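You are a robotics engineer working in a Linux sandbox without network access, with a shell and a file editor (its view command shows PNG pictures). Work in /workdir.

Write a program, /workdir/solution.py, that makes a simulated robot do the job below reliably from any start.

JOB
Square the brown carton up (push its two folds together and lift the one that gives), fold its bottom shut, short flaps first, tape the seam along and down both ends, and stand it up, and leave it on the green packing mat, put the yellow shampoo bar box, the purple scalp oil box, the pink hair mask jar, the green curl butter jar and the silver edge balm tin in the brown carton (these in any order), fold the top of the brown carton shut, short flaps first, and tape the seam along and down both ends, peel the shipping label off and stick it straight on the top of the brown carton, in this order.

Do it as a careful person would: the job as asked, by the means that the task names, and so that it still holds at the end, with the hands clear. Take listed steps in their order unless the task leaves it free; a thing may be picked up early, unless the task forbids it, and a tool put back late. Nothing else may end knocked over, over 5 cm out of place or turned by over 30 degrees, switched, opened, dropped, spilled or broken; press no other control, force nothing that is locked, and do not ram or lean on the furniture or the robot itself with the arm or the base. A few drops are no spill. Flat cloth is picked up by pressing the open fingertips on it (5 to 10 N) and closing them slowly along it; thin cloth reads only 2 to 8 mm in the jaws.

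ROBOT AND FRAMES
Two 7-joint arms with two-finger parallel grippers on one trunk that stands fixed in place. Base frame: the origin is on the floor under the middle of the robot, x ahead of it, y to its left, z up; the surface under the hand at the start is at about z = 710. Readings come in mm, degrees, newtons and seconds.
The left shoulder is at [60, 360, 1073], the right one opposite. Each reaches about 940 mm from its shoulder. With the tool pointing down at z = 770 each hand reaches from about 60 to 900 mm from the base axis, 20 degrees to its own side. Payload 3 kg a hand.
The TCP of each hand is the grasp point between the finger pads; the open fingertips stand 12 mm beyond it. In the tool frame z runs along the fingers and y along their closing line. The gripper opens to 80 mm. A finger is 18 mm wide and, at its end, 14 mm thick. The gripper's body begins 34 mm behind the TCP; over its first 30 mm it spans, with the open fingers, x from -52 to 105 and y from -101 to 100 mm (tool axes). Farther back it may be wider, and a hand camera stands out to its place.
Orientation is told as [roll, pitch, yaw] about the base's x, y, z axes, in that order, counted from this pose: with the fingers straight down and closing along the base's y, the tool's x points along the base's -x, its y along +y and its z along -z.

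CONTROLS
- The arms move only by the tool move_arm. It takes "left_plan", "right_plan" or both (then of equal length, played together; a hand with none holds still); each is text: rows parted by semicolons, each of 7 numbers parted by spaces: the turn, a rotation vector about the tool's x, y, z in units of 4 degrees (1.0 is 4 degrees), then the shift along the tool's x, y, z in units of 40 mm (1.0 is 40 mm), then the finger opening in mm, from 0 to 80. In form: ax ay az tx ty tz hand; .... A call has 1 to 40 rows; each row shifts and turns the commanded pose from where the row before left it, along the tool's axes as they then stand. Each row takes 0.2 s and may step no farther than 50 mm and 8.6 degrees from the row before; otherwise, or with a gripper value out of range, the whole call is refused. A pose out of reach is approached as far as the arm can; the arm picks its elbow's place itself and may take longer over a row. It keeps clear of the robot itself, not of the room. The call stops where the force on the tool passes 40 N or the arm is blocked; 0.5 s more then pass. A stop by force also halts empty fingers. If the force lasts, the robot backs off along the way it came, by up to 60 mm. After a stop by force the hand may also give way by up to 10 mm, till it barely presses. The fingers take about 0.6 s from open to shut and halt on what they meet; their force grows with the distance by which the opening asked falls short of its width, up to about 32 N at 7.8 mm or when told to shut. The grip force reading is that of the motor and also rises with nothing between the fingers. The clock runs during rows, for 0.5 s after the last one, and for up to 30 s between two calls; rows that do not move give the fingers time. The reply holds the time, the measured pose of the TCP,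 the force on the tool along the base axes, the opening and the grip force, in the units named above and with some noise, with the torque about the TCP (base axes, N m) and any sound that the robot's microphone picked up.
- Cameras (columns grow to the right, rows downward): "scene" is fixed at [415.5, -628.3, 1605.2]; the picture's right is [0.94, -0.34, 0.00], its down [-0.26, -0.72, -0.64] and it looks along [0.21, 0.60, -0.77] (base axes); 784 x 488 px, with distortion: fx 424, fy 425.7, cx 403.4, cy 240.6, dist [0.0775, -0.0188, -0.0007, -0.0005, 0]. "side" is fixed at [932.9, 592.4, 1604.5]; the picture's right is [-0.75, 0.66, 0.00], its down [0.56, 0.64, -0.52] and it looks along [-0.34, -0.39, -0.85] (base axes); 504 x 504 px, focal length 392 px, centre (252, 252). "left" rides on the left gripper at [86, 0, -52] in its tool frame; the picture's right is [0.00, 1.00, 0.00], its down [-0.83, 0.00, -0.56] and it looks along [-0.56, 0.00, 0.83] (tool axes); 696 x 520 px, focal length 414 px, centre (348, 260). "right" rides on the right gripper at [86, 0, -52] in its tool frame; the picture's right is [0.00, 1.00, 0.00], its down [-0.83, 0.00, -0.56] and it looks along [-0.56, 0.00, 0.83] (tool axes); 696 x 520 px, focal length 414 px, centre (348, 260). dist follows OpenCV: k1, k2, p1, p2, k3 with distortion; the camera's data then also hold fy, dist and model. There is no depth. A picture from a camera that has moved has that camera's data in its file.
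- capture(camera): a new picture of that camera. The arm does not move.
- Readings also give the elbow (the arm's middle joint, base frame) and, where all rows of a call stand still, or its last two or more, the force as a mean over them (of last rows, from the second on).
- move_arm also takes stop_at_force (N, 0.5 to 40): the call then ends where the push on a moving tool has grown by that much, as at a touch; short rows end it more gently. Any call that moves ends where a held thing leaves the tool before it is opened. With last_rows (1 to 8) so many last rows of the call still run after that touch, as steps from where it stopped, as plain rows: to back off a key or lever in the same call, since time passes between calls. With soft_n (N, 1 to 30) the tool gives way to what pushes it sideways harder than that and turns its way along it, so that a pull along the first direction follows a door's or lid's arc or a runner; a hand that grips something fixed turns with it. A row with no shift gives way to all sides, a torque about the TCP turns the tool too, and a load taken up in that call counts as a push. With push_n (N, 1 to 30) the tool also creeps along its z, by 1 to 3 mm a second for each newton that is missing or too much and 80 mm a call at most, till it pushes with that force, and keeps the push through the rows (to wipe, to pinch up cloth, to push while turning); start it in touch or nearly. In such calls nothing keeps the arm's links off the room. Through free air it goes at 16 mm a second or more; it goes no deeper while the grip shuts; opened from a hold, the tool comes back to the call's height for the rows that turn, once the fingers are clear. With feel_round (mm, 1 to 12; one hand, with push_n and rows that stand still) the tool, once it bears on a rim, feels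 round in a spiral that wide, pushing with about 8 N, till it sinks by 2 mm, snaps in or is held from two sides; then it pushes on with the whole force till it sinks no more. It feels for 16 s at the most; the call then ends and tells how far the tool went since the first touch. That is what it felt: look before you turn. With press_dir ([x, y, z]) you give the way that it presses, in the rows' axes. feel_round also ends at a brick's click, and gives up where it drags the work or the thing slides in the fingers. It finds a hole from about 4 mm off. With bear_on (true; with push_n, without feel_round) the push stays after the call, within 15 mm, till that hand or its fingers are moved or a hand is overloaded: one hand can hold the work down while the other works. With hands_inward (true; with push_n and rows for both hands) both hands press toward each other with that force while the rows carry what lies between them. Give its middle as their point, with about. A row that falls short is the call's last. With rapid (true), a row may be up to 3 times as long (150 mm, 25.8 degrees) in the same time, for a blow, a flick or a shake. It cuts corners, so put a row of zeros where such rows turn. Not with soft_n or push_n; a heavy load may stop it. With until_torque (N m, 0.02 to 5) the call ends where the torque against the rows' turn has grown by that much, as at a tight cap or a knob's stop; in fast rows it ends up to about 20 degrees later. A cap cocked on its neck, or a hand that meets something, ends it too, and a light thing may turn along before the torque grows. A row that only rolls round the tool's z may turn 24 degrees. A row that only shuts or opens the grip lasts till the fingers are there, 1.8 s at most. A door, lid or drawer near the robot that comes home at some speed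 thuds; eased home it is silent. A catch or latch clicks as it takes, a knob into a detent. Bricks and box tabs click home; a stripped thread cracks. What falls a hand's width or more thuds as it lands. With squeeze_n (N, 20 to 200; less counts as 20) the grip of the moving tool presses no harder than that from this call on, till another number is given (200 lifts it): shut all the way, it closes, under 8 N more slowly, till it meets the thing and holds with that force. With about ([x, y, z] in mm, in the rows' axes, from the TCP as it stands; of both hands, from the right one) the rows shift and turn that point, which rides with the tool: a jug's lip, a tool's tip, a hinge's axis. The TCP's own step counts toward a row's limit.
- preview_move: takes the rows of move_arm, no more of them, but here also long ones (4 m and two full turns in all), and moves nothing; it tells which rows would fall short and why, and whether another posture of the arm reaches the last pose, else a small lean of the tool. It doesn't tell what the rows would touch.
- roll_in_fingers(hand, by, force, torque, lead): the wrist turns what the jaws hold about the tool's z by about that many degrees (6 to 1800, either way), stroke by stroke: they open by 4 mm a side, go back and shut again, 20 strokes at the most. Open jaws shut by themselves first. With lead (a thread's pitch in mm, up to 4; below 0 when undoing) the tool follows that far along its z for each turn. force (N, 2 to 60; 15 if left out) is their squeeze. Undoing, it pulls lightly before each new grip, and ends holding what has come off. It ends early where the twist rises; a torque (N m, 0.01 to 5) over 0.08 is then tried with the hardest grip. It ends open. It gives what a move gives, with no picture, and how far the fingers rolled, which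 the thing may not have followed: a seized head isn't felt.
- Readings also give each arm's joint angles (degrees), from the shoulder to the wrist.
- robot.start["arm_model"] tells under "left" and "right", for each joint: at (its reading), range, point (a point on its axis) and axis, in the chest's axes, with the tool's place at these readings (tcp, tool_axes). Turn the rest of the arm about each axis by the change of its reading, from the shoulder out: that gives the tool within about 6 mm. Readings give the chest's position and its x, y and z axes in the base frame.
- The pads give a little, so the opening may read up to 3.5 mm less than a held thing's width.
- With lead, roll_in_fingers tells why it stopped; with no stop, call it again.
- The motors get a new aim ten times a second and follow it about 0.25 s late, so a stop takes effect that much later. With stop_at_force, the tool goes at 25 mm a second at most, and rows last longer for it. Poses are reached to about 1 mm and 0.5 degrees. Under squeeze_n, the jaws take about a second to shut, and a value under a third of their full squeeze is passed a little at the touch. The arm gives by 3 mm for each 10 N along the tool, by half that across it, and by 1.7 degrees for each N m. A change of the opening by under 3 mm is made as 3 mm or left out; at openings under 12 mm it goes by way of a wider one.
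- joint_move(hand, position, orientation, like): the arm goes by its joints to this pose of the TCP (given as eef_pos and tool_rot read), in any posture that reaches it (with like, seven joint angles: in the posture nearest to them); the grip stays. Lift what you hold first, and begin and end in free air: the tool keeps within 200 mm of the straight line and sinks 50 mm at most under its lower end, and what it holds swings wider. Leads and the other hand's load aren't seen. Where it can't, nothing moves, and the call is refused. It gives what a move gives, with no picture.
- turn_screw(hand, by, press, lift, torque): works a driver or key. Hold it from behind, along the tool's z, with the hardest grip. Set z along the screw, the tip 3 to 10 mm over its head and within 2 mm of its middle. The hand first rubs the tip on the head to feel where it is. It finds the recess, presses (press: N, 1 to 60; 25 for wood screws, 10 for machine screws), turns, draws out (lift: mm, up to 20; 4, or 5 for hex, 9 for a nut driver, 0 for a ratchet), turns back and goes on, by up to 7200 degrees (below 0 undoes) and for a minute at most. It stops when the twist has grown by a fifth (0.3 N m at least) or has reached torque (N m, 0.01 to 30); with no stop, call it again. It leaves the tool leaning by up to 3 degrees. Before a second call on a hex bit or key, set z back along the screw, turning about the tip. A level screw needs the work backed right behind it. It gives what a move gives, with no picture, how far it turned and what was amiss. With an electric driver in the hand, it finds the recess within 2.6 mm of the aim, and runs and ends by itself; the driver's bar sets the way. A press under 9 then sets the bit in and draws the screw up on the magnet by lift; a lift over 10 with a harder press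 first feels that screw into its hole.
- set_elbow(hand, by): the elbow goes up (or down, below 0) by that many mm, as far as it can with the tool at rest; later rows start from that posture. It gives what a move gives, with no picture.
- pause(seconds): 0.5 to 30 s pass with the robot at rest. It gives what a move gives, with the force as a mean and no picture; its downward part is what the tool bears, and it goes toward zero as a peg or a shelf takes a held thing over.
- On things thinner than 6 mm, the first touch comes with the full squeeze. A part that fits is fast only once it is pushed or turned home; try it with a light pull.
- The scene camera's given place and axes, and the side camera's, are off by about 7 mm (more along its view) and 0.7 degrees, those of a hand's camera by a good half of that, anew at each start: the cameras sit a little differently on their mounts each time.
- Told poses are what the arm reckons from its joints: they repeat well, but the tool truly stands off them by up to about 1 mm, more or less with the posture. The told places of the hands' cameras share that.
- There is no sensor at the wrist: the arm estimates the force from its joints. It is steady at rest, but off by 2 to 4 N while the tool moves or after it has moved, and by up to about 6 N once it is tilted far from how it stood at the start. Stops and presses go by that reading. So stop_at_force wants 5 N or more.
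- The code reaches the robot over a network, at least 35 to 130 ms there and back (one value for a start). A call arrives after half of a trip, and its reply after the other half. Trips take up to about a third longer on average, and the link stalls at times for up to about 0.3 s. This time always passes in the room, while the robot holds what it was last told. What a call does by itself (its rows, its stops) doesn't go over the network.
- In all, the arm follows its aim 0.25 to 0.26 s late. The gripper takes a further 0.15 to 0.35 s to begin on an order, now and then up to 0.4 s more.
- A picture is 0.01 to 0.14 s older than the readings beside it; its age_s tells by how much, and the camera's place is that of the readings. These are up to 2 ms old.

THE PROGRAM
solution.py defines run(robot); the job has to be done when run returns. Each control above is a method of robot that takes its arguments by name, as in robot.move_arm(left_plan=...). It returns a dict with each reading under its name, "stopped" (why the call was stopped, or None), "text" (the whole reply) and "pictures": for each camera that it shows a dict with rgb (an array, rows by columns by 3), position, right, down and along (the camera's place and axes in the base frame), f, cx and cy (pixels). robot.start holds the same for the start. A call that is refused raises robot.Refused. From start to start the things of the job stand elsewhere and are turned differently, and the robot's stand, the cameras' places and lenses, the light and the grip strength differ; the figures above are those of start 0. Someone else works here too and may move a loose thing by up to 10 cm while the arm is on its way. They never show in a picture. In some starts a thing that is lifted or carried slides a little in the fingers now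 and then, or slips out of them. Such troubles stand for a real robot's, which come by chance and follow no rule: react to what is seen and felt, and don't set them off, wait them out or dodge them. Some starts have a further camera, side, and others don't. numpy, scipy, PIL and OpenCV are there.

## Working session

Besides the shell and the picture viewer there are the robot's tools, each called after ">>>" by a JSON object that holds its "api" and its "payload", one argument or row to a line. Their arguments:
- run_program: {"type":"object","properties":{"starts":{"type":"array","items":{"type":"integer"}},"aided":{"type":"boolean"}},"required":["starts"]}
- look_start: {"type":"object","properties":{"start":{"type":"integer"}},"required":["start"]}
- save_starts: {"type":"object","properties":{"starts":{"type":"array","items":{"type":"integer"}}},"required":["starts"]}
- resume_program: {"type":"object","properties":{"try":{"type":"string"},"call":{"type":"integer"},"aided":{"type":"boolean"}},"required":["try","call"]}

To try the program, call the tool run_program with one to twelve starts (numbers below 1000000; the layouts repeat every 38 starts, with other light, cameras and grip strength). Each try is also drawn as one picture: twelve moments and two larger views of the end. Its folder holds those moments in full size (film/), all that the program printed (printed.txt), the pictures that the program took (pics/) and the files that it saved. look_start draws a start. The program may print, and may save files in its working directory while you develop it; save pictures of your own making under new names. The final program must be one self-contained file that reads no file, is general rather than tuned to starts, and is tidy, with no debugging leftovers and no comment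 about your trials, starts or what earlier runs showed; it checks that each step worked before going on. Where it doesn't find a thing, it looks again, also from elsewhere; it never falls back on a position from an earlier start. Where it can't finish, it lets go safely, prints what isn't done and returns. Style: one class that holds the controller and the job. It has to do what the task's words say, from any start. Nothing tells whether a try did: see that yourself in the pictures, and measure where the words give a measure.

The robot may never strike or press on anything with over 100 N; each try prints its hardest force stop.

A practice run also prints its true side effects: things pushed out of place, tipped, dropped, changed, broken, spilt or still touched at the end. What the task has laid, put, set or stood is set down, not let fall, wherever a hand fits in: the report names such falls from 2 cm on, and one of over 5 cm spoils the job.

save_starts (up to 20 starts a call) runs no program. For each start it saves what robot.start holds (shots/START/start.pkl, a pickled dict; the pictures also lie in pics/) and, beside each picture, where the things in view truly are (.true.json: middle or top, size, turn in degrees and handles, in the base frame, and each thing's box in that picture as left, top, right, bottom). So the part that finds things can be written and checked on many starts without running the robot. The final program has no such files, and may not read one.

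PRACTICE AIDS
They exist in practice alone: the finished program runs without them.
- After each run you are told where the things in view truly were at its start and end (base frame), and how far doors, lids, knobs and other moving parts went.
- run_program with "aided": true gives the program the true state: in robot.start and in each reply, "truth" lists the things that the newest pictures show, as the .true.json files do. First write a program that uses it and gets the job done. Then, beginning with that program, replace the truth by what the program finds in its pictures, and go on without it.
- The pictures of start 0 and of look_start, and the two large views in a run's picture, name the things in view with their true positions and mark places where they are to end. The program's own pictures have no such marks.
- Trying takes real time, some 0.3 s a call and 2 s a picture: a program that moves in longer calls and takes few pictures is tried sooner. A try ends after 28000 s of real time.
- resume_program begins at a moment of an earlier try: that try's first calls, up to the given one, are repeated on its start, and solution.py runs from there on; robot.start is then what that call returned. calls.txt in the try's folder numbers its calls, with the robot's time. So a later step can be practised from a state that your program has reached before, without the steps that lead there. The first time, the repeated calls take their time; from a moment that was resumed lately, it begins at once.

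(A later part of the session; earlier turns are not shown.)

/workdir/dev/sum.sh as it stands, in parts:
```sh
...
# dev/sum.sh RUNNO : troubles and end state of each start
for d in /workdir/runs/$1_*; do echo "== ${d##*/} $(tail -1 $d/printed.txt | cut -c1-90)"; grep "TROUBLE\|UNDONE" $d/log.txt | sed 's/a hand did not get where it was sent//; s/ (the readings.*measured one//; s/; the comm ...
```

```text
truly, parts that move: brown carton left top flap turns from 90 (shut) to 0 (open) degrees: 0 at the start, -141.8 to 128.5 on the way, 90 at the end; brown carton front top flap turns from 90 (shut) to 0 (open) degrees: 0.1 at the start, -34.8 to 90.7 on the way, 90.3 at the end; brown carton left wall turns from 90 (shut) to 0 (open) degrees: 2 at the start, 2 to 135 on the way, 87.6 at the end; brown carton front bottom flap turns from 90 (shut) to 0 (open) degrees: 0.3 at the start, -1.3 to 90.4 on the way, 90 at the end; brown carton left bottom flap turns from 90 (shut) to 0 (open) degrees: 0 at the start, 0 to 153.3 on the way, 89.7 at the end; brown carton back bottom flap turns from 90 (shut) to 0 (open) degrees: 0 at the start, -1.7 to 90.4 on the way, 90 at the end; brown carton right bottom flap turns from 90 (shut) to 0 (open) degrees: -0 at the start, -0 to 155.2 on the way, 89.8 at the end; brown carton back wall turns from 90 (shut) to 0 (open) degrees: 178 at the start, 45 to 178 on the way, 92.4 at the end
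The carton is packed, taped and labelled.

start 134: the program ran to its end; ended at 880 s after 452 calls; force stops 0; side effects: none; picture: runs/082_start134/film.png
truly, at the start (base frame, mm): brown carton middle [710.0, 91.0, 714.0], turned -180.0 degrees; green packing mat top [710.0, 105.0, 712.0], turned -90.0 degrees; yellow shampoo bar box middle [677.0, 552.0, 725.0], turned -147.0 degrees; brown carton inside top [709.0, 135.0, 790.0], turned -180.0 degrees; purple scalp oil box middle [902.0, 491.0, 727.0], turned 148.0 degrees; pink hair mask jar middle [852.0, 365.0, 731.0], turned -124.0 degrees; green curl butter jar middle [663.0, 363.0, 731.0], turned -79.0 degrees; silver edge balm tin middle [582.0, 404.0, 724.0], turned 96.0 degrees; shipping label middle [561.0, -364.0, 785.0], turned -90.0 degrees; brown carton right top flap middle [530.0, 5.0, 716.0], turned to -0.0 degrees (shut 90.0, open 0.0); brown carton back top flap middle [560.0, 1.0, 723.0], turned to 0.0 degrees (shut 90.0, open 0.0); brown carton right wall middle [529.0, 90.0, 716.0], turned to 2.0 degrees (shut 90.0, open 0.0); brown carton back wall middle [560.0, 90.0, 723.0], turned to 178.0 degrees (shut 90.0, open 0.0); brown carton right bottom flap middle [529.0, 175.0, 716.0], turned to -0.0 degrees (shut 90.0, open 0.0); brown carton back bottom flap middle [559.0, 179.0, 723.0], turned to 0.0 degrees (shut 90.0, open 0.0); brown carton front top flap middle [710.0, 2.0, 714.0], turned to 0.0 degrees (shut 90.0, open 0.0)
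truly, at the end (base frame, mm): brown carton middle [688.0, -57.0, 764.0], turned 177.0 degrees; green packing mat top [710.0, 105.0, 712.0], turned -90.0 degrees; yellow shampoo bar box middle [621.0, 30.0, 734.0], turned -91.0 degrees; brown carton inside top [691.0, 20.0, 720.0], turned 177.0 degrees; purple scalp oil box middle [697.0, 26.0, 774.0], turned -93.0 degrees; pink hair mask jar middle [692.0, 23.0, 736.0], turned -126.0 degrees; shipping label middle [690.0, -12.0, 817.0], turned -93.0 degrees; brown carton front top flap middle [690.0, -19.0, 815.0], turned to 90.2 degrees (shut 90.0, open 0.0); brown carton back top flap middle [687.0, 58.0, 815.0], turned to 90.1 degrees (shut 90.0, open 0.0); brown carton back wall middle [688.0, 97.0, 764.0], turned to 92.6 degrees (shut 90.0, open 0.0); brown carton right top flap middle [619.0, 24.0, 811.0], turned to 89.9 degrees (shut 90.0, open 0.0); red tape gun middle [746.0, -197.0, 739.0], turned 5.0 degrees; label feeder middle [587.0, -364.0, 747.0], turned -90.0 degrees; brown carton left top flap middle [757.0, 15.0, 811.0], turned to 89.9 degrees (shut 90.0, open 0.0); brown carton right wall middle [581.0, 25.0, 764.0], turned to 87.4 degrees (shut 90.0, open 0.0); brown carton front bottom flap middle [690.0, -19.0, 714.0], turned to 90.0 degrees (shut 90.0, open 0.0)
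truly, parts that move: brown carton right top flap turns from 90 (shut) to 0 (open) degrees: -0 at the start, -141.1 to 104.8 on the way, 89.9 at the end; brown carton back top flap turns from 90 (shut) to 0 (open) degrees: 0 at the start, -34.4 to 90.3 on the way, 90.1 at the end; brown carton right wall turns from 90 (shut) to 0 (open) degrees: 2 at the start, 2 to 135 on the way, 87.4 at the end; brown carton back wall turns from 90 (shut) to 0 (open) degrees: 178 at the start, 45 to 178 on the way, 92.6 at the end; brown carton right bottom flap turns from 90 (shut) to 0 (open) degrees: -0 at the start, -0 to 149.8 on the way, 89.7 at the end; brown carton back bottom flap turns from 90 (shut) to 0 (open) degrees: 0 at the start, -1.9 to 90.4 on the way, 90 at the end; brown carton front top flap turns from 90 (shut) to 0 (open) degrees: 0 at the start, -34.4 to 90.6 on the way, 90.2 at the end; brown carton left top flap turns from 90 (shut) to 0 (open) degrees: 0 at the start, -141.4 to 135.6 on the way, 89.9 at the end
537  (stopped in row 4 (left hand): the held thing left the tool; the commande ('pick', 1411)
The carton is packed, taped and labelled.

start 136: the program ran to its end; ended at 837 s after 420 calls; force stops 0; side effects: none; picture: runs/082_start136/film.png
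truly, at the start (base frame, mm): brown carton middle [641.0, 58.0, 714.0], turned -90.0 degrees; green packing mat top [610.0, 5.0, 712.0], turned -90.0 degrees; yellow shampoo bar box middle [849.0, 314.0, 725.0], turned -22.0 degrees; brown carton inside top [597.0, 59.0, 790.0], turned -90.0 degrees; purple scalp oil box middle [734.0, 372.0, 727.0], turned -137.0 degrees; pink hair mask jar middle [342.0, 191.0, 731.0], turned -144.0 degrees; green curl butter jar middle [493.0, 421.0, 731.0], turned 4.0 degrees; silver edge balm tin middle [655.0, 256.0, 724.0], turned -68.0 degrees; shipping label middle [545.0, -449.0, 785.0], turned -74.0 degrees; brown carton back bottom flap middle [551.0, -91.0, 723.0], turned to 0.0 degrees (shut 90.0, open 0.0); brown carton front bottom flap middle [552.0, 59.0, 714.0], turned to 0.0 degrees (shut 90.0, open 0.0); brown carton back wall middle [640.0, -91.0, 723.0], turned to 178.0 degrees (shut 90.0, open 0.0); brown carton left bottom flap middle [557.0, 89.0, 720.0], turned to 0.0 degrees (shut 90.0, open 0.0); brown carton left wall middle [641.0, 89.0, 720.0], turned to 2.0 degrees (shut 90.0, open 0.0); red tape gun middle [606.0, -277.0, 739.0], turned 1.0 degrees; brown carton back top flap middle [729.0, -92.0, 723.0], turned to 0.0 degrees (shut 90.0, open 0.0)
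truly, at the end (base frame, mm): brown carton middle [614.0, -136.0, 764.0], turned -178.0 degrees; green packing mat top [610.0, 5.0, 712.0], turned -90.0 degrees; yellow shampoo bar box middle [540.0, -62.0, 734.0], turned 96.0 degrees; brown carton inside top [611.0, -59.0, 720.0], turned -178.0 degrees; purple scalp oil box middle [613.0, -54.0, 774.0], turned -88.0 degrees; pink hair mask jar middle [611.0, -52.0, 736.0], turned -51.0 degrees; shipping label middle [615.0, -88.0, 817.0], turned -86.0 degrees; brown carton back top flap middle [604.0, -21.0, 815.0], turned to 90.1 degrees (shut 90.0, open 0.0); brown carton front top flap middle [612.0, -98.0, 815.0], turned to 90.3 degrees (shut 90.0, open 0.0); red tape gun middle [607.0, -288.0, 739.0], turned 0.0 degrees; brown carton back wall middle [602.0, 17.0, 764.0], turned to 92.2 degrees (shut 90.0, open 0.0); label feeder middle [570.0, -442.0, 747.0], turned -74.0 degrees; brown carton right top flap middle [539.0, -61.0, 811.0], turned to 89.9 degrees (shut 90.0, open 0.0); brown carton left top flap middle [677.0, -58.0, 811.0], turned to 90.0 degrees (shut 90.0, open 0.0); brown carton right wall middle [501.0, -64.0, 764.0], turned to 87.8 degrees (shut 90.0, open 0.0); brown carton back bottom flap middle [604.0, -21.0, 714.0], turned to 90.0 degrees (shut 90.0, open 0.0)
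truly, parts that move: brown carton back bottom flap turns from 90 (shut) to 0 (open) degrees: 0 at the start, -2.3 to 90.4 on the way, 90 at the end; brown carton front bottom flap turns from 90 (shut) to 0 (open) degrees: 0 at the start, -1.2 to 90.4 on the way, 90 at the end; brown carton back wall turns from 90 (shut) to 0 (open) degrees: 178 at the start, 45 to 178 on the way, 92.2 at the end; brown carton left bottom flap turns from 90 (shut) to 0 (open) degrees: 0 at the start, 0 to 149.9 on the way, 89.7 at the end; brown carton left wall turns from 90 (shut) to 0 (open) degrees: 2 at the start, 2 to 135 on the way, 87.8 at the end; brown carton back top flap turns from 90 (shut) to 0 (open) degrees: 0 at the start, -33.5 to 90.3 on the way, 90.1 at the end; brown carton right bottom flap turns from 90 (shut) to 0 (open) degrees: -0 at the start, -0 to 154.9 on the way, 89.8 at the end; brown carton right wall turns from 90 (shut) to 0 (open) degrees: 2 at the start, 2 to 135 on the way, 87.8 at the end
403  (stopped in row 5 (left hand): the held thing left the tool; the commande ('load', 1442)
The carton is packed, taped and labelled.

start 137: the program ran to its end; ended at 542 s after 306 calls; force stops 0; side effects: none; picture: runs/082_start137/film.png
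truly, at the start (base frame, mm): brown carton middle [672.0, 181.0, 714.0], turned -110.0 degrees; green packing mat top [660.0, 155.0, 712.0], turned -90.0 degrees; yellow shampoo bar box middle [653.0, 620.0, 725.0], turned 160.0 degrees; brown carton inside top [630.0, 197.0, 790.0], turned -110.0 degrees; purple scalp oil box middle [784.0, 449.0, 727.0], turned -1.0 degrees; pink hair mask jar middle [576.0, 424.0, 731.0], turned 15.0 degrees; green curl butter jar middle [663.0, 429.0, 731.0], turned 100.0 degrees; silver edge balm tin middle [454.0, 94.0, 724.0], turned -145.0 degrees; shipping label middle [574.0, -307.0, 785.0], turned -99.0 degrees; brown carton back top flap middle [703.0, 10.0, 723.0], turned to 0.0 degrees (shut 90.0, open 0.0); brown carton back wall middle [620.0, 41.0, 723.0], turned to 178.0 degrees (shut 90.0, open 0.0); brown carton right top flap middle [689.0, -17.0, 716.0], turned to -0.0 degrees (shut 90.0, open 0.0); brown carton right wall middle [609.0, 12.0, 716.0], turned to 2.0 degrees (shut 90.0, open 0.0); brown carton back bottom flap middle [537.0, 72.0, 723.0], turned to 0.0 degrees (shut 90.0, open 0.0); red tape gun middle [746.0, -137.0, 739.0], turned -1.0 degrees; brown carton right bottom flap middle [530.0, 42.0, 716.0], turned to -0.0 degrees (shut 90.0, open 0.0)
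truly, at the end (base frame, mm): brown carton middle [578.0, 96.0, 764.0], turned 88.0 degrees; green packing mat top [660.0, 155.0, 712.0], turned -90.0 degrees; yellow shampoo bar box middle [666.0, 388.0, 735.0], turned -169.0 degrees; brown carton inside top [654.0, 93.0, 720.0], turned 88.0 degrees; purple scalp oil box middle [784.0, 449.0, 727.0], turned -1.0 degrees; pink hair mask jar middle [576.0, 424.0, 731.0], turned 15.0 degrees; green curl butter jar middle [663.0, 431.0, 731.0], turned 100.0 degrees; silver edge balm tin middle [661.0, 34.0, 733.0], turned -161.0 degrees; shipping label middle [574.0, -307.0, 785.0], turned -99.0 degrees; brown carton left top flap middle [650.0, -48.0, 817.0], turned to -81.7 degrees (shut 90.0, open 0.0); brown carton right top flap middle [658.0, 241.0, 817.0], turned to -81.1 degrees (shut 90.0, open 0.0); brown carton front top flap middle [570.0, 96.0, 853.0], turned to -11.3 degrees (shut 90.0, open 0.0); brown carton left wall middle [650.0, -11.0, 764.0], turned to 87.4 degrees (shut 90.0, open 0.0); brown carton right wall middle [659.0, 203.0, 764.0], turned to 87.4 degrees (shut 90.0, open 0.0); brown carton back top flap middle [739.0, 96.0, 852.0], turned to -12.0 degrees (shut 90.0, open 0.0); label feeder middle [599.0, -311.0, 747.0], turned -99.0 degrees
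truly, parts that move: brown carton back top flap turns from 90 (shut) to 0 (open) degrees: 0 at the start, -34.6 to 2.5 on the way, -12 at the end; brown carton back wall turns from 90 (shut) to 0 (open) degrees: 178 at the start, 45 to 178 on the way, 92.6 at the end; brown carton right top flap turns from 90 (shut) to 0 (open) degrees: -0 at the start, -140.9 to -0 on the way, -81.1 at the end; brown carton right wall turns from 90 (shut) to 0 (open) degrees: 2 at the start, 2 to 135 on the way, 87.4 at the end; brown carton back bottom flap turns from 90 (shut) to 0 (open) degrees: 0 at the start, -1.6 to 90.3 on the way, 90 at the end; brown carton right bottom flap turns from 90 (shut) to 0 (open) degrees: -0 at the start, -0 to 149.9 on the way, 89.8 at the end; brown carton left bottom flap turns from 90 (shut) to 0 (open) degrees: 0 at the start, 0 to 152 on the way, 89.8 at the end; brown carton front bottom flap turns from 90 (shut) to 0 (open) degrees: 0 at the start, -1.2 to 90.3 on the way, 90.1 at the end
448  (stopped in row 11 (left hand): the held thing left the tool; the command ('load', 1441)
474  (stopped in row 3 (left hand): the force on the tool changed by as much a ('pick', 1406)
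499  (stopped in row 3 (left hand): the force on the tool changed by as much a ('pick', 1406)
525  (stopped in row 3 (left hand): the force on the tool changed by as much a ('pick', 1406)
Stopped, as a hand did not get where it was sent (stopped in row 3 (left hand): the force on the tool changed by as much as was asked; the commanded pose now lies on the row's line, as far along as the tool got). Not done: put the goods in, fold the top, tape the top, stick the label on, leave the carton on the mat.

start 138: the program ran to its end; ended at 953 s after 485 calls; force stops 0; side effects: none; picture: runs/082_start138/film.png
truly, at the start (base frame, mm): brown carton middle [646.0, 50.0, 714.0], turned -93.0 degrees; green packing mat top [610.0, 5.0, 712.0], turned -90.0 degrees; yellow shampoo bar box middle [527.0, 248.0, 725.0], turned 109.0 degrees; brown carton inside top [601.0, 53.0, 790.0], turned -93.0 degrees; purple scalp oil box middle [543.0, 450.0, 727.0], turned 14.0 degrees; pink hair mask jar middle [501.0, 357.0, 731.0], turned -110.0 degrees; green curl butter jar middle [357.0, 234.0, 731.0], turned 75.0 degrees; silver edge balm tin middle [684.0, 265.0, 724.0], turned -72.0 degrees; shipping label middle [565.0, -456.0, 785.0], turned -78.0 degrees; red tape gun middle [672.0, -292.0, 739.0], turned -2.0 degrees; brown carton back wall middle [638.0, -99.0, 723.0], turned to 178.0 degrees (shut 90.0, open 0.0); brown carton back top flap middle [727.0, -104.0, 723.0], turned to 0.0 degrees (shut 90.0, open 0.0); brown carton back bottom flap middle [549.0, -95.0, 723.0], turned to 0.0 degrees (shut 90.0, open 0.0); label feeder middle [591.0, -451.0, 747.0], turned -78.0 degrees; carton leaflet middle [911.0, 6.0, 843.0], turned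 -93.0 degrees; brown carton front top flap middle [734.0, 46.0, 714.0], turned to 0.0 degrees (shut 90.0, open 0.0)
truly, at the end (base frame, mm): brown carton middle [613.0, -133.0, 764.0], turned -180.0 degrees; green packing mat top [610.0, 5.0, 712.0], turned -90.0 degrees; yellow shampoo bar box middle [542.0, -49.0, 734.0], turned -89.0 degrees; brown carton inside top [613.0, -57.0, 720.0], turned -180.0 degrees; purple scalp oil box middle [614.0, -50.0, 774.0], turned 91.0 degrees; pink hair mask jar middle [613.0, -49.0, 736.0], turned -50.0 degrees; green curl butter jar middle [546.0, -51.0, 770.0], turned 167.0 degrees; silver edge balm tin middle [674.0, -49.0, 733.0], turned 20.0 degrees; shipping label middle [614.0, -85.0, 817.0], turned -89.0 degrees; brown carton front top flap middle [613.0, -95.0, 815.0], turned to 90.2 degrees (shut 90.0, open 0.0); brown carton back top flap middle [606.0, -18.0, 815.0], turned to 90.1 degrees (shut 90.0, open 0.0); brown carton back wall middle [606.0, 20.0, 764.0], turned to 92.5 degrees (shut 90.0, open 0.0); red tape gun middle [671.0, -298.0, 739.0], turned -2.0 degrees; brown carton right top flap middle [541.0, -55.0, 811.0], turned to 89.9 degrees (shut 90.0, open 0.0); label feeder middle [591.0, -451.0, 747.0], turned -78.0 degrees; brown carton left top flap middle [678.0, -58.0, 811.0], turned to 89.9 degrees (shut 90.0, open 0.0)
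truly, parts that move: brown carton back wall turns from 90 (shut) to 0 (open) degrees: 178 at the start, 45 to 178 on the way, 92.5 at the end; brown carton back top flap turns from 90 (shut) to 0 (open) degrees: 0 at the start, -34.4 to 90.4 on the way, 90.1 at the end; brown carton back bottom flap turns from 90 (shut) to 0 (open) degrees: 0 at the start, -2.3 to 90.3 on the way, 90 at the end; brown carton front top flap turns from 90 (shut) to 0 (open) degrees: 0 at the start, -33.7 to 90.6 on the way, 90.2 at the end; brown carton left bottom flap turns from 90 (shut) to 0 (open) degrees: 0 at the start, 0 to 153.2 on the way, 89.7 at the end; brown carton front bottom flap turns from 90 (shut) to 0 (open) degrees: 0 at the start, -1.3 to 90.3 on the way, 90 at the end; brown carton left wall turns from 90 (shut) to 0 (open) degrees: 2 at the start, 2 to 135 on the way, 87.5 at the end; brown carton right bottom flap turns from 90 (shut) to 0 (open) degrees: -0 at the start, -0 to 152 on the way, 89.7 at the end
758 undone tape_seam
The carton is packed, taped and labelled.

start 139: the program ran to its end; ended at 880 s after 437 calls; force stops 0; side effects: none; picture: runs/082_start139/film.png
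truly, at the start (base frame, mm): brown carton middle [577.0, 69.0, 714.0], turned -94.0 degrees; green packing mat top [610.0, 5.0, 712.0], turned -90.0 degrees; yellow shampoo bar box middle [605.0, 290.0, 725.0], turned -4.0 degrees; brown carton inside top [532.0, 72.0, 790.0], turned -94.0 degrees; purple scalp oil box middle [840.0, 322.0, 727.0], turned -83.0 degrees; pink hair mask jar middle [380.0, 71.0, 731.0], turned 166.0 degrees; green curl butter jar middle [371.0, 299.0, 731.0], turned 134.0 degrees; silver edge balm tin middle [652.0, 413.0, 724.0], turned 139.0 degrees; shipping label middle [607.0, -440.0, 785.0], turned -94.0 degrees; brown carton left bottom flap middle [494.0, 105.0, 720.0], turned to 0.0 degrees (shut 90.0, open 0.0); brown carton back bottom flap middle [477.0, -74.0, 723.0], turned to 0.0 degrees (shut 90.0, open 0.0); brown carton right bottom flap middle [479.0, -105.0, 716.0], turned to -0.0 degrees (shut 90.0, open 0.0); brown carton back wall middle [566.0, -81.0, 723.0], turned to 178.0 degrees (shut 90.0, open 0.0); brown carton front bottom flap middle [488.0, 75.0, 714.0], turned to 0.0 degrees (shut 90.0, open 0.0); brown carton right wall middle [564.0, -111.0, 716.0], turned to 2.0 degrees (shut 90.0, open 0.0); brown carton left wall middle [579.0, 99.0, 720.0], turned to 2.0 degrees (shut 90.0, open 0.0)
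truly, at the end (base frame, mm): brown carton middle [617.0, -134.0, 764.0], turned -180.0 degrees; green packing mat top [610.0, 5.0, 712.0], turned -90.0 degrees; yellow shampoo bar box middle [544.0, -48.0, 734.0], turned 91.0 degrees; brown carton inside top [617.0, -57.0, 720.0], turned -180.0 degrees; purple scalp oil box middle [619.0, -51.0, 774.0], turned 88.0 degrees; pink hair mask jar middle [615.0, -48.0, 736.0], turned -101.0 degrees; green curl butter jar middle [550.0, -50.0, 770.0], turned -135.0 degrees; silver edge balm tin middle [674.0, -46.0, 733.0], turned -130.0 degrees; shipping label middle [616.0, -88.0, 817.0], turned -89.0 degrees; brown carton front top flap middle [617.0, -96.0, 815.0], turned to 90.2 degrees (shut 90.0, open 0.0); brown carton back top flap middle [610.0, -19.0, 815.0], turned to 90.1 degrees (shut 90.0, open 0.0); red tape gun middle [594.0, -282.0, 739.0], turned 2.0 degrees; brown carton back wall middle [610.0, 19.0, 764.0], turned to 92.6 degrees (shut 90.0, open 0.0); brown carton right top flap middle [545.0, -56.0, 811.0], turned to 89.9 degrees (shut 90.0, open 0.0); label feeder middle [633.0, -442.0, 747.0], turned -94.0 degrees; brown carton left top flap middle [682.0, -58.0, 811.0], turned to 89.9 degrees (shut 90.0, open 0.0)
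truly, parts that move: brown carton left bottom flap turns from 90 (shut) to 0 (open) degrees: 0 at the start, 0 to 152.6 on the way, 89.7 at the end; brown carton back bottom flap turns from 90 (shut) to 0 (open) degrees: 0 at the start, -0.9 to 90.4 on the way, 90 at the end; brown carton right bottom flap turns from 90 (shut) to 0 (open) degrees: -0 at the start, -0 to 153.7 on the way, 89.7 at the end; brown carton back wall turns from 90 (shut) to 0 (open) degrees: 178 at the start, 45 to 178 on the way, 92.6 at the end; brown carton front bottom flap turns from 90 (shut) to 0 (open) degrees: 0 at the start, -1.4 to 90.3 on the way, 90 at the end; brown carton right wall turns from 90 (shut) to 0 (open) degrees: 2 at the start, 2 to 135 on the way, 87.4 at the end; brown carton left wall turns from 90 (shut) to 0 (open) degrees: 2 at the start, 2 to 135 on the way, 87.4 at the end; brown carton left top flap turns from 90 (shut) to 0 (open) degrees: 0 at the start, -133.8 to 130.7 on the way, 89.9 at the end
475 the hand missed the pink jar ('pick', 1409)
The carton is packed, taped and labelled.

start 140: the program ran to its end; ended at 774 s after 488 calls; force stops 1, the hardest at 40 N; side effects: none; picture: runs/082_start140/film.png
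truly, at the start (base frame, mm): brown carton middle [633.0, 120.0, 714.0], turned -78.0 degrees; green packing mat top [660.0, 105.0, 712.0], turned -90.0 degrees; yellow shampoo bar box middle [654.0, 545.0, 725.0], turned -129.0 degrees; brown carton inside top [590.0, 111.0, 790.0], turned -78.0 degrees; purple scalp oil box middle [854.0, 391.0, 727.0], turned 28.0 degrees; pink hair mask jar middle [448.0, 248.0, 731.0], turned -99.0 degrees; green curl butter jar middle [500.0, 396.0, 731.0], turned -81.0 degrees; silver edge balm tin middle [648.0, 425.0, 724.0], turned 121.0 degrees; shipping label middle [575.0, -348.0, 785.0], turned -87.0 degrees; brown carton back bottom flap middle [578.0, -45.0, 723.0], turned to 0.0 degrees (shut 90.0, open 0.0); brown carton right bottom flap middle [588.0, -74.0, 716.0], turned to -0.0 degrees (shut 90.0, open 0.0); brown carton front bottom flap middle [546.0, 102.0, 714.0], turned to 0.0 degrees (shut 90.0, open 0.0); brown carton back wall middle [665.0, -26.0, 723.0], turned to 178.0 degrees (shut 90.0, open 0.0); brown carton left bottom flap middle [544.0, 132.0, 720.0], turned to 0.0 degrees (shut 90.0, open 0.0); red tape gun middle [660.0, -200.0, 739.0], turned 0.0 degrees; brown carton left wall middle [627.0, 150.0, 720.0], turned to 2.0 degrees (shut 90.0, open 0.0)
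truly, at the end (base frame, mm): brown carton middle [576.0, 46.0, 764.0], turned 87.0 degrees; green packing mat top [660.0, 105.0, 712.0], turned -90.0 degrees; yellow shampoo bar box middle [654.0, 545.0, 725.0], turned -129.0 degrees; brown carton inside top [652.0, 42.0, 720.0], turned 87.0 degrees; purple scalp oil box middle [854.0, 391.0, 727.0], turned 28.0 degrees; pink hair mask jar middle [448.0, 248.0, 731.0], turned -99.0 degrees; green curl butter jar middle [500.0, 396.0, 731.0], turned -81.0 degrees; silver edge balm tin middle [861.0, 223.0, 735.0], turned 0.0 degrees; shipping label middle [575.0, -348.0, 785.0], turned -87.0 degrees; brown carton left top flap middle [647.0, -99.0, 817.0], turned to -80.9 degrees (shut 90.0, open 0.0); brown carton right top flap middle [658.0, 190.0, 817.0], turned to -81.4 degrees (shut 90.0, open 0.0); brown carton front top flap middle [568.0, 46.0, 852.0], turned to -11.8 degrees (shut 90.0, open 0.0); brown carton left wall middle [647.0, -62.0, 764.0], turned to 87.4 degrees (shut 90.0, open 0.0); red tape gun middle [660.0, -206.0, 739.0], turned -2.0 degrees; brown carton right wall middle [658.0, 152.0, 764.0], turned to 87.4 degrees (shut 90.0, open 0.0); brown carton back top flap middle [737.0, 44.0, 852.0], turned to -11.5 degrees (shut 90.0, open 0.0)
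truly, parts that move: brown carton back bottom flap turns from 90 (shut) to 0 (open) degrees: 0 at the start, -9.1 to 90.4 on the way, 90.2 at the end; brown carton right bottom flap turns from 90 (shut) to 0 (open) degrees: -0 at the start, -0 to 156.6 on the way, 89.8 at the end; brown carton front bottom flap turns from 90 (shut) to 0 (open) degrees: 0 at the start, -1.3 to 90.3 on the way, 90.1 at the end; brown carton back wall turns from 90 (shut) to 0 (open) degrees: 178 at the start, 54.2 to 178 on the way, 92.6 at the end; brown carton left bottom flap turns from 90 (shut) to 0 (open) degrees: 0 at the start, -4.3 to 148.8 on the way, 89.8 at the end; brown carton left wall turns from 90 (shut) to 0 (open) degrees: 2 at the start, 2 to 125.8 on the way, 87.4 at the end; brown carton left top flap turns from 90 (shut) to 0 (open) degrees: 0 at the start, -140.5 to 0 on the way, -80.9 at the end; brown carton right wall turns from 90 (shut) to 0 (open) degrees: 2 at the start, 2 to 125.8 on the way, 87.4 at the end
109  (out of reach) ('let_go_of_longs', 1096)
403  (stopped in row 7 (left hand): the held thing left the tool; the commande ('load', 1441)
520 the silver tin is nowhere to be seen ('see_good', 951)
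639 the silver tin is nowhere to be seen ('see_good', 951)
757 the silver tin is nowhere to be seen ('see_good', 951)
Stopped, as the silver tin is nowhere to be seen. Not done: put the goods in, fold the top, tape the top, stick the label on, leave the carton on the mat.

start 142: the program ran to its end; ended at 778 s after 484 calls; force stops 0; side effects: none; picture: runs/082_start142/film.png
truly, at the start (base frame, mm): brown carton middle [624.0, 121.0, 714.0], turned -99.0 degrees; green packing mat top [660.0, 55.0, 712.0], turned -90.0 degrees; yellow shampoo bar box middle [743.0, 443.0, 725.0], turned -3.0 degrees; brown carton inside top [580.0, 128.0, 790.0], turned -99.0 degrees; purple scalp oil box middle [681.0, 324.0, 727.0], turned 159.0 degrees; pink hair mask jar middle [469.0, 297.0, 731.0], turned 44.0 degrees; green curl butter jar middle [538.0, 427.0, 731.0], turned 76.0 degrees; silver edge balm tin middle [459.0, 169.0, 724.0], turned -141.0 degrees; shipping label middle [479.0, -404.0, 785.0], turned -94.0 degrees; brown carton back bottom flap middle [512.0, -12.0, 723.0], turned to 0.0 degrees (shut 90.0, open 0.0); brown carton right bottom flap middle [511.0, -43.0, 716.0], turned to -0.0 degrees (shut 90.0, open 0.0); brown carton back wall middle [600.0, -27.0, 723.0], turned to 178.0 degrees (shut 90.0, open 0.0); brown carton right wall middle [595.0, -57.0, 716.0], turned to 2.0 degrees (shut 90.0, open 0.0); brown carton right top flap middle [679.0, -70.0, 716.0], turned to -0.0 degrees (shut 90.0, open 0.0); brown carton back top flap middle [688.0, -41.0, 723.0], turned to 0.0 degrees (shut 90.0, open 0.0); brown carton front bottom flap middle [537.0, 136.0, 714.0], turned to 0.0 degrees (shut 90.0, open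 0.0)
truly, at the end (base frame, mm): brown carton middle [571.0, -1.0, 764.0], turned 86.0 degrees; green packing mat top [660.0, 55.0, 712.0], turned -90.0 degrees; yellow shampoo bar box middle [743.0, 443.0, 725.0], turned -3.0 degrees; brown carton inside top [648.0, -6.0, 720.0], turned 86.0 degrees; purple scalp oil box middle [681.0, 324.0, 727.0], turned 159.0 degrees; pink hair mask jar middle [469.0, 297.0, 731.0], turned 44.0 degrees; green curl butter jar middle [538.0, 427.0, 731.0], turned 76.0 degrees; silver edge balm tin middle [551.0, 218.0, 726.0], turned -43.0 degrees; shipping label middle [479.0, -404.0, 785.0], turned -94.0 degrees; brown carton left top flap middle [641.0, -147.0, 817.0], turned to -81.9 degrees (shut 90.0, open 0.0); brown carton right top flap middle [655.0, 141.0, 817.0], turned to -81.5 degrees (shut 90.0, open 0.0); brown carton front top flap middle [563.0, -1.0, 852.0], turned to -11.3 degrees (shut 90.0, open 0.0); brown carton left wall middle [641.0, -110.0, 764.0], turned to 87.4 degrees (shut 90.0, open 0.0); brown carton right wall middle [654.0, 104.0, 764.0], turned to 87.4 degrees (shut 90.0, open 0.0); red tape gun middle [671.0, -236.0, 739.0], turned 0.0 degrees; brown carton back top flap middle [732.0, -5.0, 852.0], turned to -11.5 degrees (shut 90.0, open 0.0)
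truly, parts that move: brown carton back bottom flap turns from 90 (shut) to 0 (open) degrees: 0 at the start, -1.1 to 90.3 on the way, 90 at the end; brown carton right bottom flap turns from 90 (shut) to 0 (open) degrees: -0 at the start, -0 to 155.3 on the way, 89.8 at the end; brown carton back wall turns from 90 (shut) to 0 (open) degrees: 178 at the start, 45 to 178 on the way, 92.6 at the end; brown carton right wall turns from 90 (shut) to 0 (open) degrees: 2 at the start, 2 to 135 on the way, 87.4 at the end; brown carton right top flap turns from 90 (shut) to 0 (open) degrees: -0 at the start, -141.4 to -0 on the way, -81.5 at the end; brown carton back top flap turns from 90 (shut) to 0 (open) degrees: 0 at the start, -34.1 to 3.2 on the way, -11.5 at the end; brown carton front bottom flap turns from 90 (shut) to 0 (open) degrees: 0 at the start, -1.2 to 90.3 on the way, 90.1 at the end; brown carton left bottom flap turns from 90 (shut) to 0 (open) degrees: 0 at the start, 0 to 150.7 on the way, 89.8 at the end
391  (stopped in row 4 (left hand): the held thing left the tool; the commande ('load', 1441)
513 the silver tin is nowhere to be seen ('see_good', 951)
638 the silver tin is nowhere to be seen ('see_good', 951)
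762 the silver tin is nowhere to be seen ('see_good', 951)
Stopped, as the silver tin is nowhere to be seen. Not done: put the goods in, fold the top, tape the top, stick the label on, leave the carton on the mat.

start 143: the program ran to its end; ended at 788 s after 408 calls; force stops 0; side effects: none; picture: runs/082_start143/film.png
truly, at the start (base frame, mm): brown carton middle [641.0, 48.0, 714.0], turned -82.0 degrees; green packing mat top [660.0, 5.0, 712.0], turned -90.0 degrees; yellow shampoo bar box middle [654.0, 446.0, 725.0], turned 154.0 degrees; brown carton inside top [597.0, 42.0, 790.0], turned -82.0 degrees; purple scalp oil box middle [692.0, 280.0, 727.0], turned -33.0 degrees; pink hair mask jar middle [505.0, 448.0, 731.0], turned 69.0 degrees; green curl butter jar middle [445.0, 248.0, 731.0], turned 81.0 degrees; silver edge balm tin middle [368.0, 231.0, 724.0], turned 177.0 degrees; shipping label middle [612.0, -440.0, 785.0], turned -91.0 degrees; brown carton back bottom flap middle [574.0, -112.0, 723.0], turned to 0.0 degrees (shut 90.0, open 0.0); brown carton right bottom flap middle [581.0, -141.0, 716.0], turned to -0.0 degrees (shut 90.0, open 0.0); brown carton back wall middle [662.0, -100.0, 723.0], turned to 178.0 degrees (shut 90.0, open 0.0); brown carton right wall middle [666.0, -130.0, 716.0], turned to 2.0 degrees (shut 90.0, open 0.0); brown carton front bottom flap middle [553.0, 36.0, 714.0], turned to 0.0 degrees (shut 90.0, open 0.0); brown carton left bottom flap middle [553.0, 67.0, 720.0], turned to 0.0 degrees (shut 90.0, open 0.0); brown carton back top flap middle [750.0, -88.0, 723.0], turned to 0.0 degrees (shut 90.0, open 0.0)
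truly, at the end (base frame, mm): brown carton middle [642.0, -137.0, 764.0], turned 178.0 degrees; green packing mat top [660.0, 5.0, 712.0], turned -90.0 degrees; brown carton inside top [644.0, -61.0, 720.0], turned 178.0 degrees; purple scalp oil box middle [648.0, -52.0, 774.0], turned 88.0 degrees; pink hair mask jar middle [646.0, -52.0, 736.0], turned 158.0 degrees; green curl butter jar middle [582.0, -48.0, 770.0], turned 169.0 degrees; silver edge balm tin middle [706.0, -56.0, 733.0], turned -97.0 degrees; shipping label middle [644.0, -92.0, 817.0], turned -93.0 degrees; brown carton front top flap middle [643.0, -99.0, 815.0], turned to 90.2 degrees (shut 90.0, open 0.0); brown carton back top flap middle [639.0, -22.0, 815.0], turned to 90.1 degrees (shut 90.0, open 0.0); brown carton back wall middle [641.0, 16.0, 764.0], turned to 92.6 degrees (shut 90.0, open 0.0); red tape gun middle [700.0, -306.0, 739.0], turned 1.0 degrees; label feeder middle [638.0, -440.0, 747.0], turned -91.0 degrees; brown carton right top flap middle [573.0, -56.0, 811.0], turned to 89.9 degrees (shut 90.0, open 0.0); brown carton left top flap middle [710.0, -65.0, 811.0], turned to 89.9 degrees (shut 90.0, open 0.0); brown carton right wall middle [534.0, -56.0, 764.0], turned to 87.4 degrees (shut 90.0, open 0.0)
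truly, parts that move: brown carton back bottom flap turns from 90 (shut) to 0 (open) degrees: 0 at the start, -1.9 to 90.3 on the way, 90 at the end; brown carton right bottom flap turns from 90 (shut) to 0 (open) degrees: -0 at the start, -0 to 152.4 on the way, 89.7 at the end; brown carton back wall turns from 90 (shut) to 0 (open) degrees: 178 at the start, 45 to 178 on the way, 92.6 at the end; brown carton right wall turns from 90 (shut) to 0 (open) degrees: 2 at the start, 2 to 135 on the way, 87.4 at the end; brown carton front bottom flap turns from 90 (shut) to 0 (open) degrees: 0 at the start, -1.3 to 90.3 on the way, 90 at the end; brown carton left bottom flap turns from 90 (shut) to 0 (open) degrees: 0 at the start, 0 to 154.1 on the way, 89.7 at the end; brown carton back top flap turns from 90 (shut) to 0 (open) degrees: 0 at the start, -34.2 to 90.3 on the way, 90.1 at the end; brown carton left wall turns from 90 (shut) to 0 (open) degrees: 2 at the start, 2 to 135 on the way, 87.4 at the end
The carton is packed, taped and labelled.

start 145: the program ran to its end; ended at 838 s after 430 calls; force stops 0; side effects: none; picture: runs/082_start145/film.png
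truly, at the start (base frame, mm): brown carton middle [652.0, 71.0, 714.0], turned -171.0 degrees; green packing mat top [660.0, 55.0, 712.0], turned -90.0 degrees; yellow shampoo bar box middle [743.0, 396.0, 725.0], turned 171.0 degrees; brown carton inside top [645.0, 115.0, 790.0], turned -171.0 degrees; purple scalp oil box middle [854.0, 385.0, 727.0], turned 149.0 degrees; pink hair mask jar middle [408.0, 258.0, 731.0], turned 75.0 degrees; green curl butter jar middle [555.0, 455.0, 731.0], turned -140.0 degrees; silver edge balm tin middle [789.0, 292.0, 724.0], turned -84.0 degrees; shipping label middle [692.0, -395.0, 785.0], turned -106.0 degrees; red tape gun middle [695.0, -240.0, 739.0], turned 1.0 degrees; brown carton left top flap middle [695.0, -8.0, 720.0], turned to 0.0 degrees (shut 90.0, open 0.0); brown carton front top flap middle [666.0, -17.0, 714.0], turned to 0.0 degrees (shut 90.0, open 0.0); brown carton back bottom flap middle [490.0, 135.0, 723.0], turned to 0.0 degrees (shut 90.0, open 0.0); brown carton right bottom flap middle [461.0, 127.0, 716.0], turned to -0.0 degrees (shut 90.0, open 0.0); brown carton back top flap middle [518.0, -40.0, 723.0], turned to 0.0 degrees (shut 90.0, open 0.0); brown carton left wall middle [682.0, 76.0, 720.0], turned to 2.0 degrees (shut 90.0, open 0.0)
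truly, at the end (base frame, mm): brown carton middle [643.0, -98.0, 764.0], turned 177.0 degrees; green packing mat top [660.0, 55.0, 712.0], turned -90.0 degrees; yellow shampoo bar box middle [573.0, -10.0, 734.0], turned -93.0 degrees; brown carton inside top [646.0, -21.0, 720.0], turned 177.0 degrees; purple scalp oil box middle [651.0, -14.0, 774.0], turned 85.0 degrees; pink hair mask jar middle [645.0, -13.0, 736.0], turned 163.0 degrees; green curl butter jar middle [579.0, -9.0, 770.0], turned -52.0 degrees; silver edge balm tin middle [705.0, -16.0, 733.0], turned 4.0 degrees; shipping label middle [630.0, -51.0, 817.0], turned -92.0 degrees; brown carton front top flap middle [645.0, -60.0, 815.0], turned to 90.3 degrees (shut 90.0, open 0.0); brown carton back top flap middle [642.0, 17.0, 815.0], turned to 90.1 degrees (shut 90.0, open 0.0); brown carton back wall middle [644.0, 56.0, 764.0], turned to 92.6 degrees (shut 90.0, open 0.0); red tape gun middle [697.0, -242.0, 739.0], turned 2.0 degrees; brown carton right top flap middle [575.0, -16.0, 811.0], turned to 90.0 degrees (shut 90.0, open 0.0); brown carton left top flap middle [712.0, -26.0, 811.0], turned to 90.0 degrees (shut 90.0, open 0.0); label feeder middle [717.0, -402.0, 747.0], turned -106.0 degrees
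truly, parts that move: brown carton left top flap turns from 90 (shut) to 0 (open) degrees: 0 at the start, -141.7 to 128.4 on the way, 90 at the end; brown carton front top flap turns from 90 (shut) to 0 (open) degrees: 0 at the start, -35.2 to 90.6 on the way, 90.3 at the end; brown carton back bottom flap turns from 90 (shut) to 0 (open) degrees: 0 at the start, -2.7 to 90.3 on the way, 90 at the end; brown carton right bottom flap turns from 90 (shut) to 0 (open) degrees: -0 at the start, -0 to 150.3 on the way, 89.8 at the end; brown carton back top flap turns from 90 (shut) to 0 (open) degrees: 0 at the start, -34.9 to 90.3 on the way, 90.1 at the end; brown carton left wall turns from 90 (shut) to 0 (open) degrees: 2 at the start, 2 to 134.9 on the way, 87.4 at the end; brown carton back wall turns from 90 (shut) to 0 (open) degrees: 178 at the start, 45.1 to 178 on the way, 92.6 at the end; brown carton front bottom flap turns from 90 (shut) to 0 (open) degrees: 0 at the start, -1.2 to 90.4 on the way, 90 at the end
The carton is packed, taped and labelled.
```

```bash
cd /workdir; for s in 131 134 136 137 139 140 142; do echo "== $s"; grep -n -B4 -A1 -m1 "left the tool\|missed the pink" runs/082_start$s/log.txt | sed 's/| \[[^]]*\] F\[[^]]*\] M\S* o\S*//; s/C\[.*//' | cut -c1-120; grep "MOVED\|SEEK.*\(tin\|jar\|box\)" runs/082_start$s/log.txt | tail -n +1 | cut -c1-130 | grep -A3 MOVED | head -8; done
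```

```text
== 131
235- 500 #259 pick:1405          [462,327,798] F[0,0,2] M0.05 o80.0  
236- 502 #260 pick:1406          [463,327,752] F[2,0,2] M0.32 o80.0  
237- 504 #261 pick:1407          [463,328,752] F[2,0,2] M0.32 o50.2  
238- 505 #262 pick:1411          [463,328,952] F[0,-1,-1] M0.03 o50.2  
239: 507 #263 load:1441          [575,158,980] F[0,1,0] M0.12 o1.8  
240-      q [4,10,19,120,-5,56,24] [-3,-3,7,129,17,54,-97]
MOVED yellow shampoo bar box [610,3,747] [608,5,734] 0
SEEK 46 pink jar 1 [496,443,752] 0 tilt 0 ((52, 52, 42),) err [0.0,1.2]
SEEK 49 purple box 1 [710,399,744] -51 tilt 0 ((90, 34, 34),) err [0.5,1.4]
SEEK 52 green jar 1 [463,327,752] 0 tilt 0 ((52, 52, 42),) err [0.0,-0.8]
MOVED green curl butter jar [787,294,736] [1041,358,735] 88
== 134
253- 531 #277 pick:1405          [663,364,798] F[-1,0,0] M-0.28 o79.4  
254- 534 #278 pick:1406          [662,364,752] F[0,1,0] M-0.16 o79.4  
255- 536 #279 pick:1407          [662,364,752] F[0,2,0] M-0.19 o50.4  
256-MOVED green curl butter jar [663,364,731] [666,356,731] 0
257: 537 #280 pick:1411          [662,363,888] F[-1,0,0] M-0.3 o17.6  
258-      q [0,29,-1,104,0,60,0] [-10,7,24,118,14,53,-84]
MOVED pink hair mask jar [648,42,742] [648,41,737] 0
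SEEK 50 purple box 1 [904,492,744] -32 tilt 0 ((90, 34, 34),) err [1.8,1.2]
MOVED purple scalp oil box [582,406,749] [582,406,727] 0
SEEK 51 purple box 1 [583,407,744] 0 tilt 0 ((90, 34, 34),) err [1.0,1.0]
SEEK 54 green jar 1 [662,363,752] 0 tilt 0 ((52, 52, 42),) err [-1.0,0.5]
MOVED green curl butter jar [663,364,731] [666,356,731] 0
SEEK 58 green jar 1 [667,356,752] 0 tilt 0 ((52, 52, 42),) err [0.0,1.5]
MOVED yellow shampoo bar box [655,113,734] [594,34,734] 0
== 136
179- 395 #201 pick:1406          [655,259,739] F[0,0,3] M0.08 o79.6  
180- 396 #202 pick:1407          [655,259,740] F[0,0,2] M0.08 o48.1  
181- 398 #203 pick:1411          [655,259,939] F[1,0,1] M0.13 o48.1  
182- 402 #204 load:1441          [608,-108,861] F[0,0,1] M-0.03 o46.6  
183: 403 #205 load:1442          [608,-107,809] F[2,0,0] M0.2 o38.0  
184-      q [24,53,16,80,8,52,26] [-1,-2,5,128,18,55,-97]
MOVED yellow shampoo bar box [604,15,734] [553,-62,734] 0
MOVED pink hair mask jar [606,-56,736] [623,-58,736] 0
MOVED silver edge balm tin [598,-107,733] [675,-64,733] 0
MOVED yellow shampoo bar box [551,-63,734] [537,-65,734] 0
MOVED pink hair mask jar [622,-58,736] [607,-55,736] 0
MOVED silver edge balm tin [674,-64,733] [659,-58,733] 0
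MOVED silver edge balm tin [659,-58,733] [660,-53,733] 0
== 137
207- 440 #244 pick:1405          [652,620,784] F[0,0,0] M0.08 o79.9  
208- 442 #245 pick:1406          [652,620,739] F[0,0,1] M0.05 o79.9  
209- 444 #246 pick:1407          [652,620,739] F[0,0,1] M0.05 o49.8  
210- 446 #247 pick:1411          [652,620,938] F[0,-1,-2] M-0.01 o49.8  
211: 448 #248 load:1441          [648,220,974] F[0,0,0] M0.02 o0.0  
212-      q [9,22,8,101,-12,69,19] [-5,11,25,113,11,52,-78]
== 139
210- 470 #235 pick:1405          [379,70,798] F[0,-1,1] M0.04 o79.9  
211-MOVED pink hair mask jar [364,90,731] [324,135,731] 0
212- 473 #236 pick:1406          [379,70,752] F[0,-1,2] M0.14 o79.9  
213- 475 #237 pick:1407          [379,70,752] F[0,-1,2] M0.14 o0.0  
214:TROUBLE the hand missed the pink jar [('load', 1431), ('pick', 1409)]
215- 476 #238 draw_clear:791     [379,70,752] F[0,-1,2] M0.13 o30.0  
MOVED pink hair mask jar [380,71,731] [364,90,731] 0
MOVED pink hair mask jar [364,90,731] [324,135,731] 0
SEEK 54 pink jar 2 [322,136,752] 0 tilt 0 ((52, 52, 42),) err [-2.0,1.0]
SEEK 57 purple box 1 [839,322,744] 96 tilt 0 ((90, 34, 34),) err [-1.0,-0.5]
SEEK 60 green jar 1 [370,300,752] 0 tilt 0 ((52, 52, 42),) err [-1.0,1.0]
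MOVED yellow shampoo bar box [614,21,734] [556,-51,734] 0
MOVED pink hair mask jar [606,-50,736] [626,-56,736] 0
MOVED silver edge balm tin [601,-109,733] [685,-59,733] 0
== 140
195- 395 #214 pick:1405          [650,424,784] F[0,1,1] M-0.12 o79.8  
196- 398 #215 pick:1406          [650,423,738] F[0,1,1] M-0.13 o79.8  
197- 400 #216 pick:1407          [650,423,739] F[0,1,1] M-0.12 o48.1  
198- 401 #217 pick:1411          [648,423,938] F[1,1,-2] M-0.01 o48.1  
199: 403 #218 load:1441          [623,188,980] F[0,1,0] M-0.03 o0.0  
200-      q [7,14,9,113,6,56,10] [8,8,5,116,17,54,-87]
MOVED silver edge balm tin [742,224,737] [861,223,735] 87
== 142
181- 384 #202 pick:1405          [459,169,783] F[0,0,1] M0.08 o80.0  
182- 386 #203 pick:1406          [459,169,738] F[1,1,-2] M0.1 o80.0  
183- 388 #204 pick:1407          [459,169,738] F[1,0,-1] M0.09 o48.0  
184- 390 #205 pick:1411          [460,169,937] F[0,0,-3] M0.11 o48.0  
185: 391 #206 load:1441          [561,254,971] F[-1,-1,-1] M-0.12 o0.0  
186-      q [6,3,6,130,1,51,11] [17,5,-8,120,18,55,-92]
MOVED silver edge balm tin [554,218,734] [551,218,726] 180
```

```bash
cd /workdir; python dev/tp.py 082
```

```text
131 ok  b [620,-57] 0.2 skew 2 -> [2,0] 2 | - - - - - - - - rrr- r rrr - rrr - rr rr - - S - -  | -4 -4 -4 -4 -4 -5 -5
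132 BAD b [639,-22] 0.2 skew 2 -> [3,0] 1 | - - - - - - - - rrr- r rrr - rrrr - - rr - - S - -  | -5 -5 -5 -5 -5 -4 -3
132 BAD b [642,-22] 1.2 skew 2 -> [2,0] 0 | - - - - - - - - rrr- r rrr - rrrr - - rr - - S - -  | -3 -2 -3 -3 -3 -3 -4
132 BAD b [644,-22] 1.7 skew 2 -> [2,-1] 1 | - - - - - - - - rrr- r - rrr - rrrr - - rr - - S - -  | -3 -3 -4 -4 -4 -4 -4
133 ok  b [624,-56] -0.2 skew 1 -> [2,1] 2 | - - - - - - - - rrr- r rrr - rrr - r rr - S - -  | -3 -3 -3 -3 -3 0 1
133 ok  t [612,-56] 0.2 skew -2 -> [2,-1] 0 | - - - - - - - - rrr- r rrr - rrrr - - rrrS - S - -  | -2 -2 -2 -2 -3 -1 0
134 ok  b [660,30] -2.4 skew 2 -> [1,-1] 1 | - - - - - - - - rrr- r - rrr - rrrrr - - rr - - - S - -  | -6 -6 -6 -6 -5 -2 -4
134 ok  t [658,26] -5.9 skew -4 -> [2,2] 0 | - - - - - - - - rrr- r rrr r rrr - - rr rS - S  | -4 -4 -4 -4 -4 -3 -4
136 ok  b [620,-58] -0.0 skew 1 -> [4,2] 2 | - - - - - - - - rrr- r rrr - rrr - r rr - - - S - -  | -4 -4 -4 -4 -4 -4 -3
136 ok  t [605,-59] 3.0 skew -2 -> [4,2] 0 | - - - - - - - - rrr- r rrr - rrrrr - - rr rS - S  | -4 -4 -4 -4 -4 -2 -2
137 ok  b [638,79] -1.5 skew 2 -> [2,-1] 0 | - - - - - - - - rrr- r - rrr - rrrrr - - rr - - - - - S  | -4 -4 -4 -4 -4 -4 -5
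138 ok  b [625,-58] -1.2 skew 2 -> [5,0] 2 | - - - - - - - - rrr- r - rrr - rrr - r rr - - S - -  | -4 -4 -4 -4 -4 -3 -2
138 BAD t [608,-56] 1.0 skew -3 -> [0,2] 1 | - - - - - - - - - - - - - - - - - - - - - - - -  | -4 -4 -4 -4 -4 2 -2
138 ok  t [608,-54] 1.7 skew -1 -> [3,0] -1 | - - - - - - - - rrr- r rrr - rrr - - rr rS - S  | -4 -4 -4 -4 -4 0 0
139 ok  b [621,-58] -1.7 skew 1 -> [5,2] 1 | - - - - - - - - rrr- r rrr - rrr - r rr - - S - -  | -5 -5 -6 -5 -5 -7 -8
139 ok  t [612,-56] 1.0 skew -2 -> [2,2] -0 | - - - - - - - - rrr- r rrr - rrrrr - - rr rrSS - S  | -6 -6 -6 -6 -6 -7 -8
140 ok  b [636,25] -0.5 skew 2 -> [2,0] 0 | - - - - - - - - rrr- r - rrr - rrrr - - rr - - - S - -  | -5 -5 -5 -5 -5 -1 -1
142 ok  b [638,-24] -1.3 skew 2 -> [1,1] 1 | - - - - - - - - rrr- r rrr - rrrr - - rr - - S - -  | -4 -4 -4 -4 -4 -5 -5
143 ok  b [636,-60] -1.0 skew 3 -> [2,0] 0 | - - - - - - - - rrr- r rrr - rrrr - - rr - - - - - S  | -5 -5 -5 -5 -4 -5 -6
143 ok  t [639,-62] -3.0 skew -2 -> [3,3] 0 | - - - - - - - - rrr- r - rrr - rrr - - rr rS - S  | -5 -5 -5 -5 -5 -4 -4
145 ok  b [644,-17] -1.5 skew 2 -> [4,2] 2 | - - - - - - - - rrr- r rrr - rrrr - - rr - - S - -  | -6 -6 -7 -6 -6 -9 -8
145 ok  t [640,-20] -3.0 skew -3 -> [3,2] 0 | - - - - - - - - rrr- r rrrr - rrr - - rr rrSS - S  | -6 -6 -6 -6 -6 -8 -8
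```

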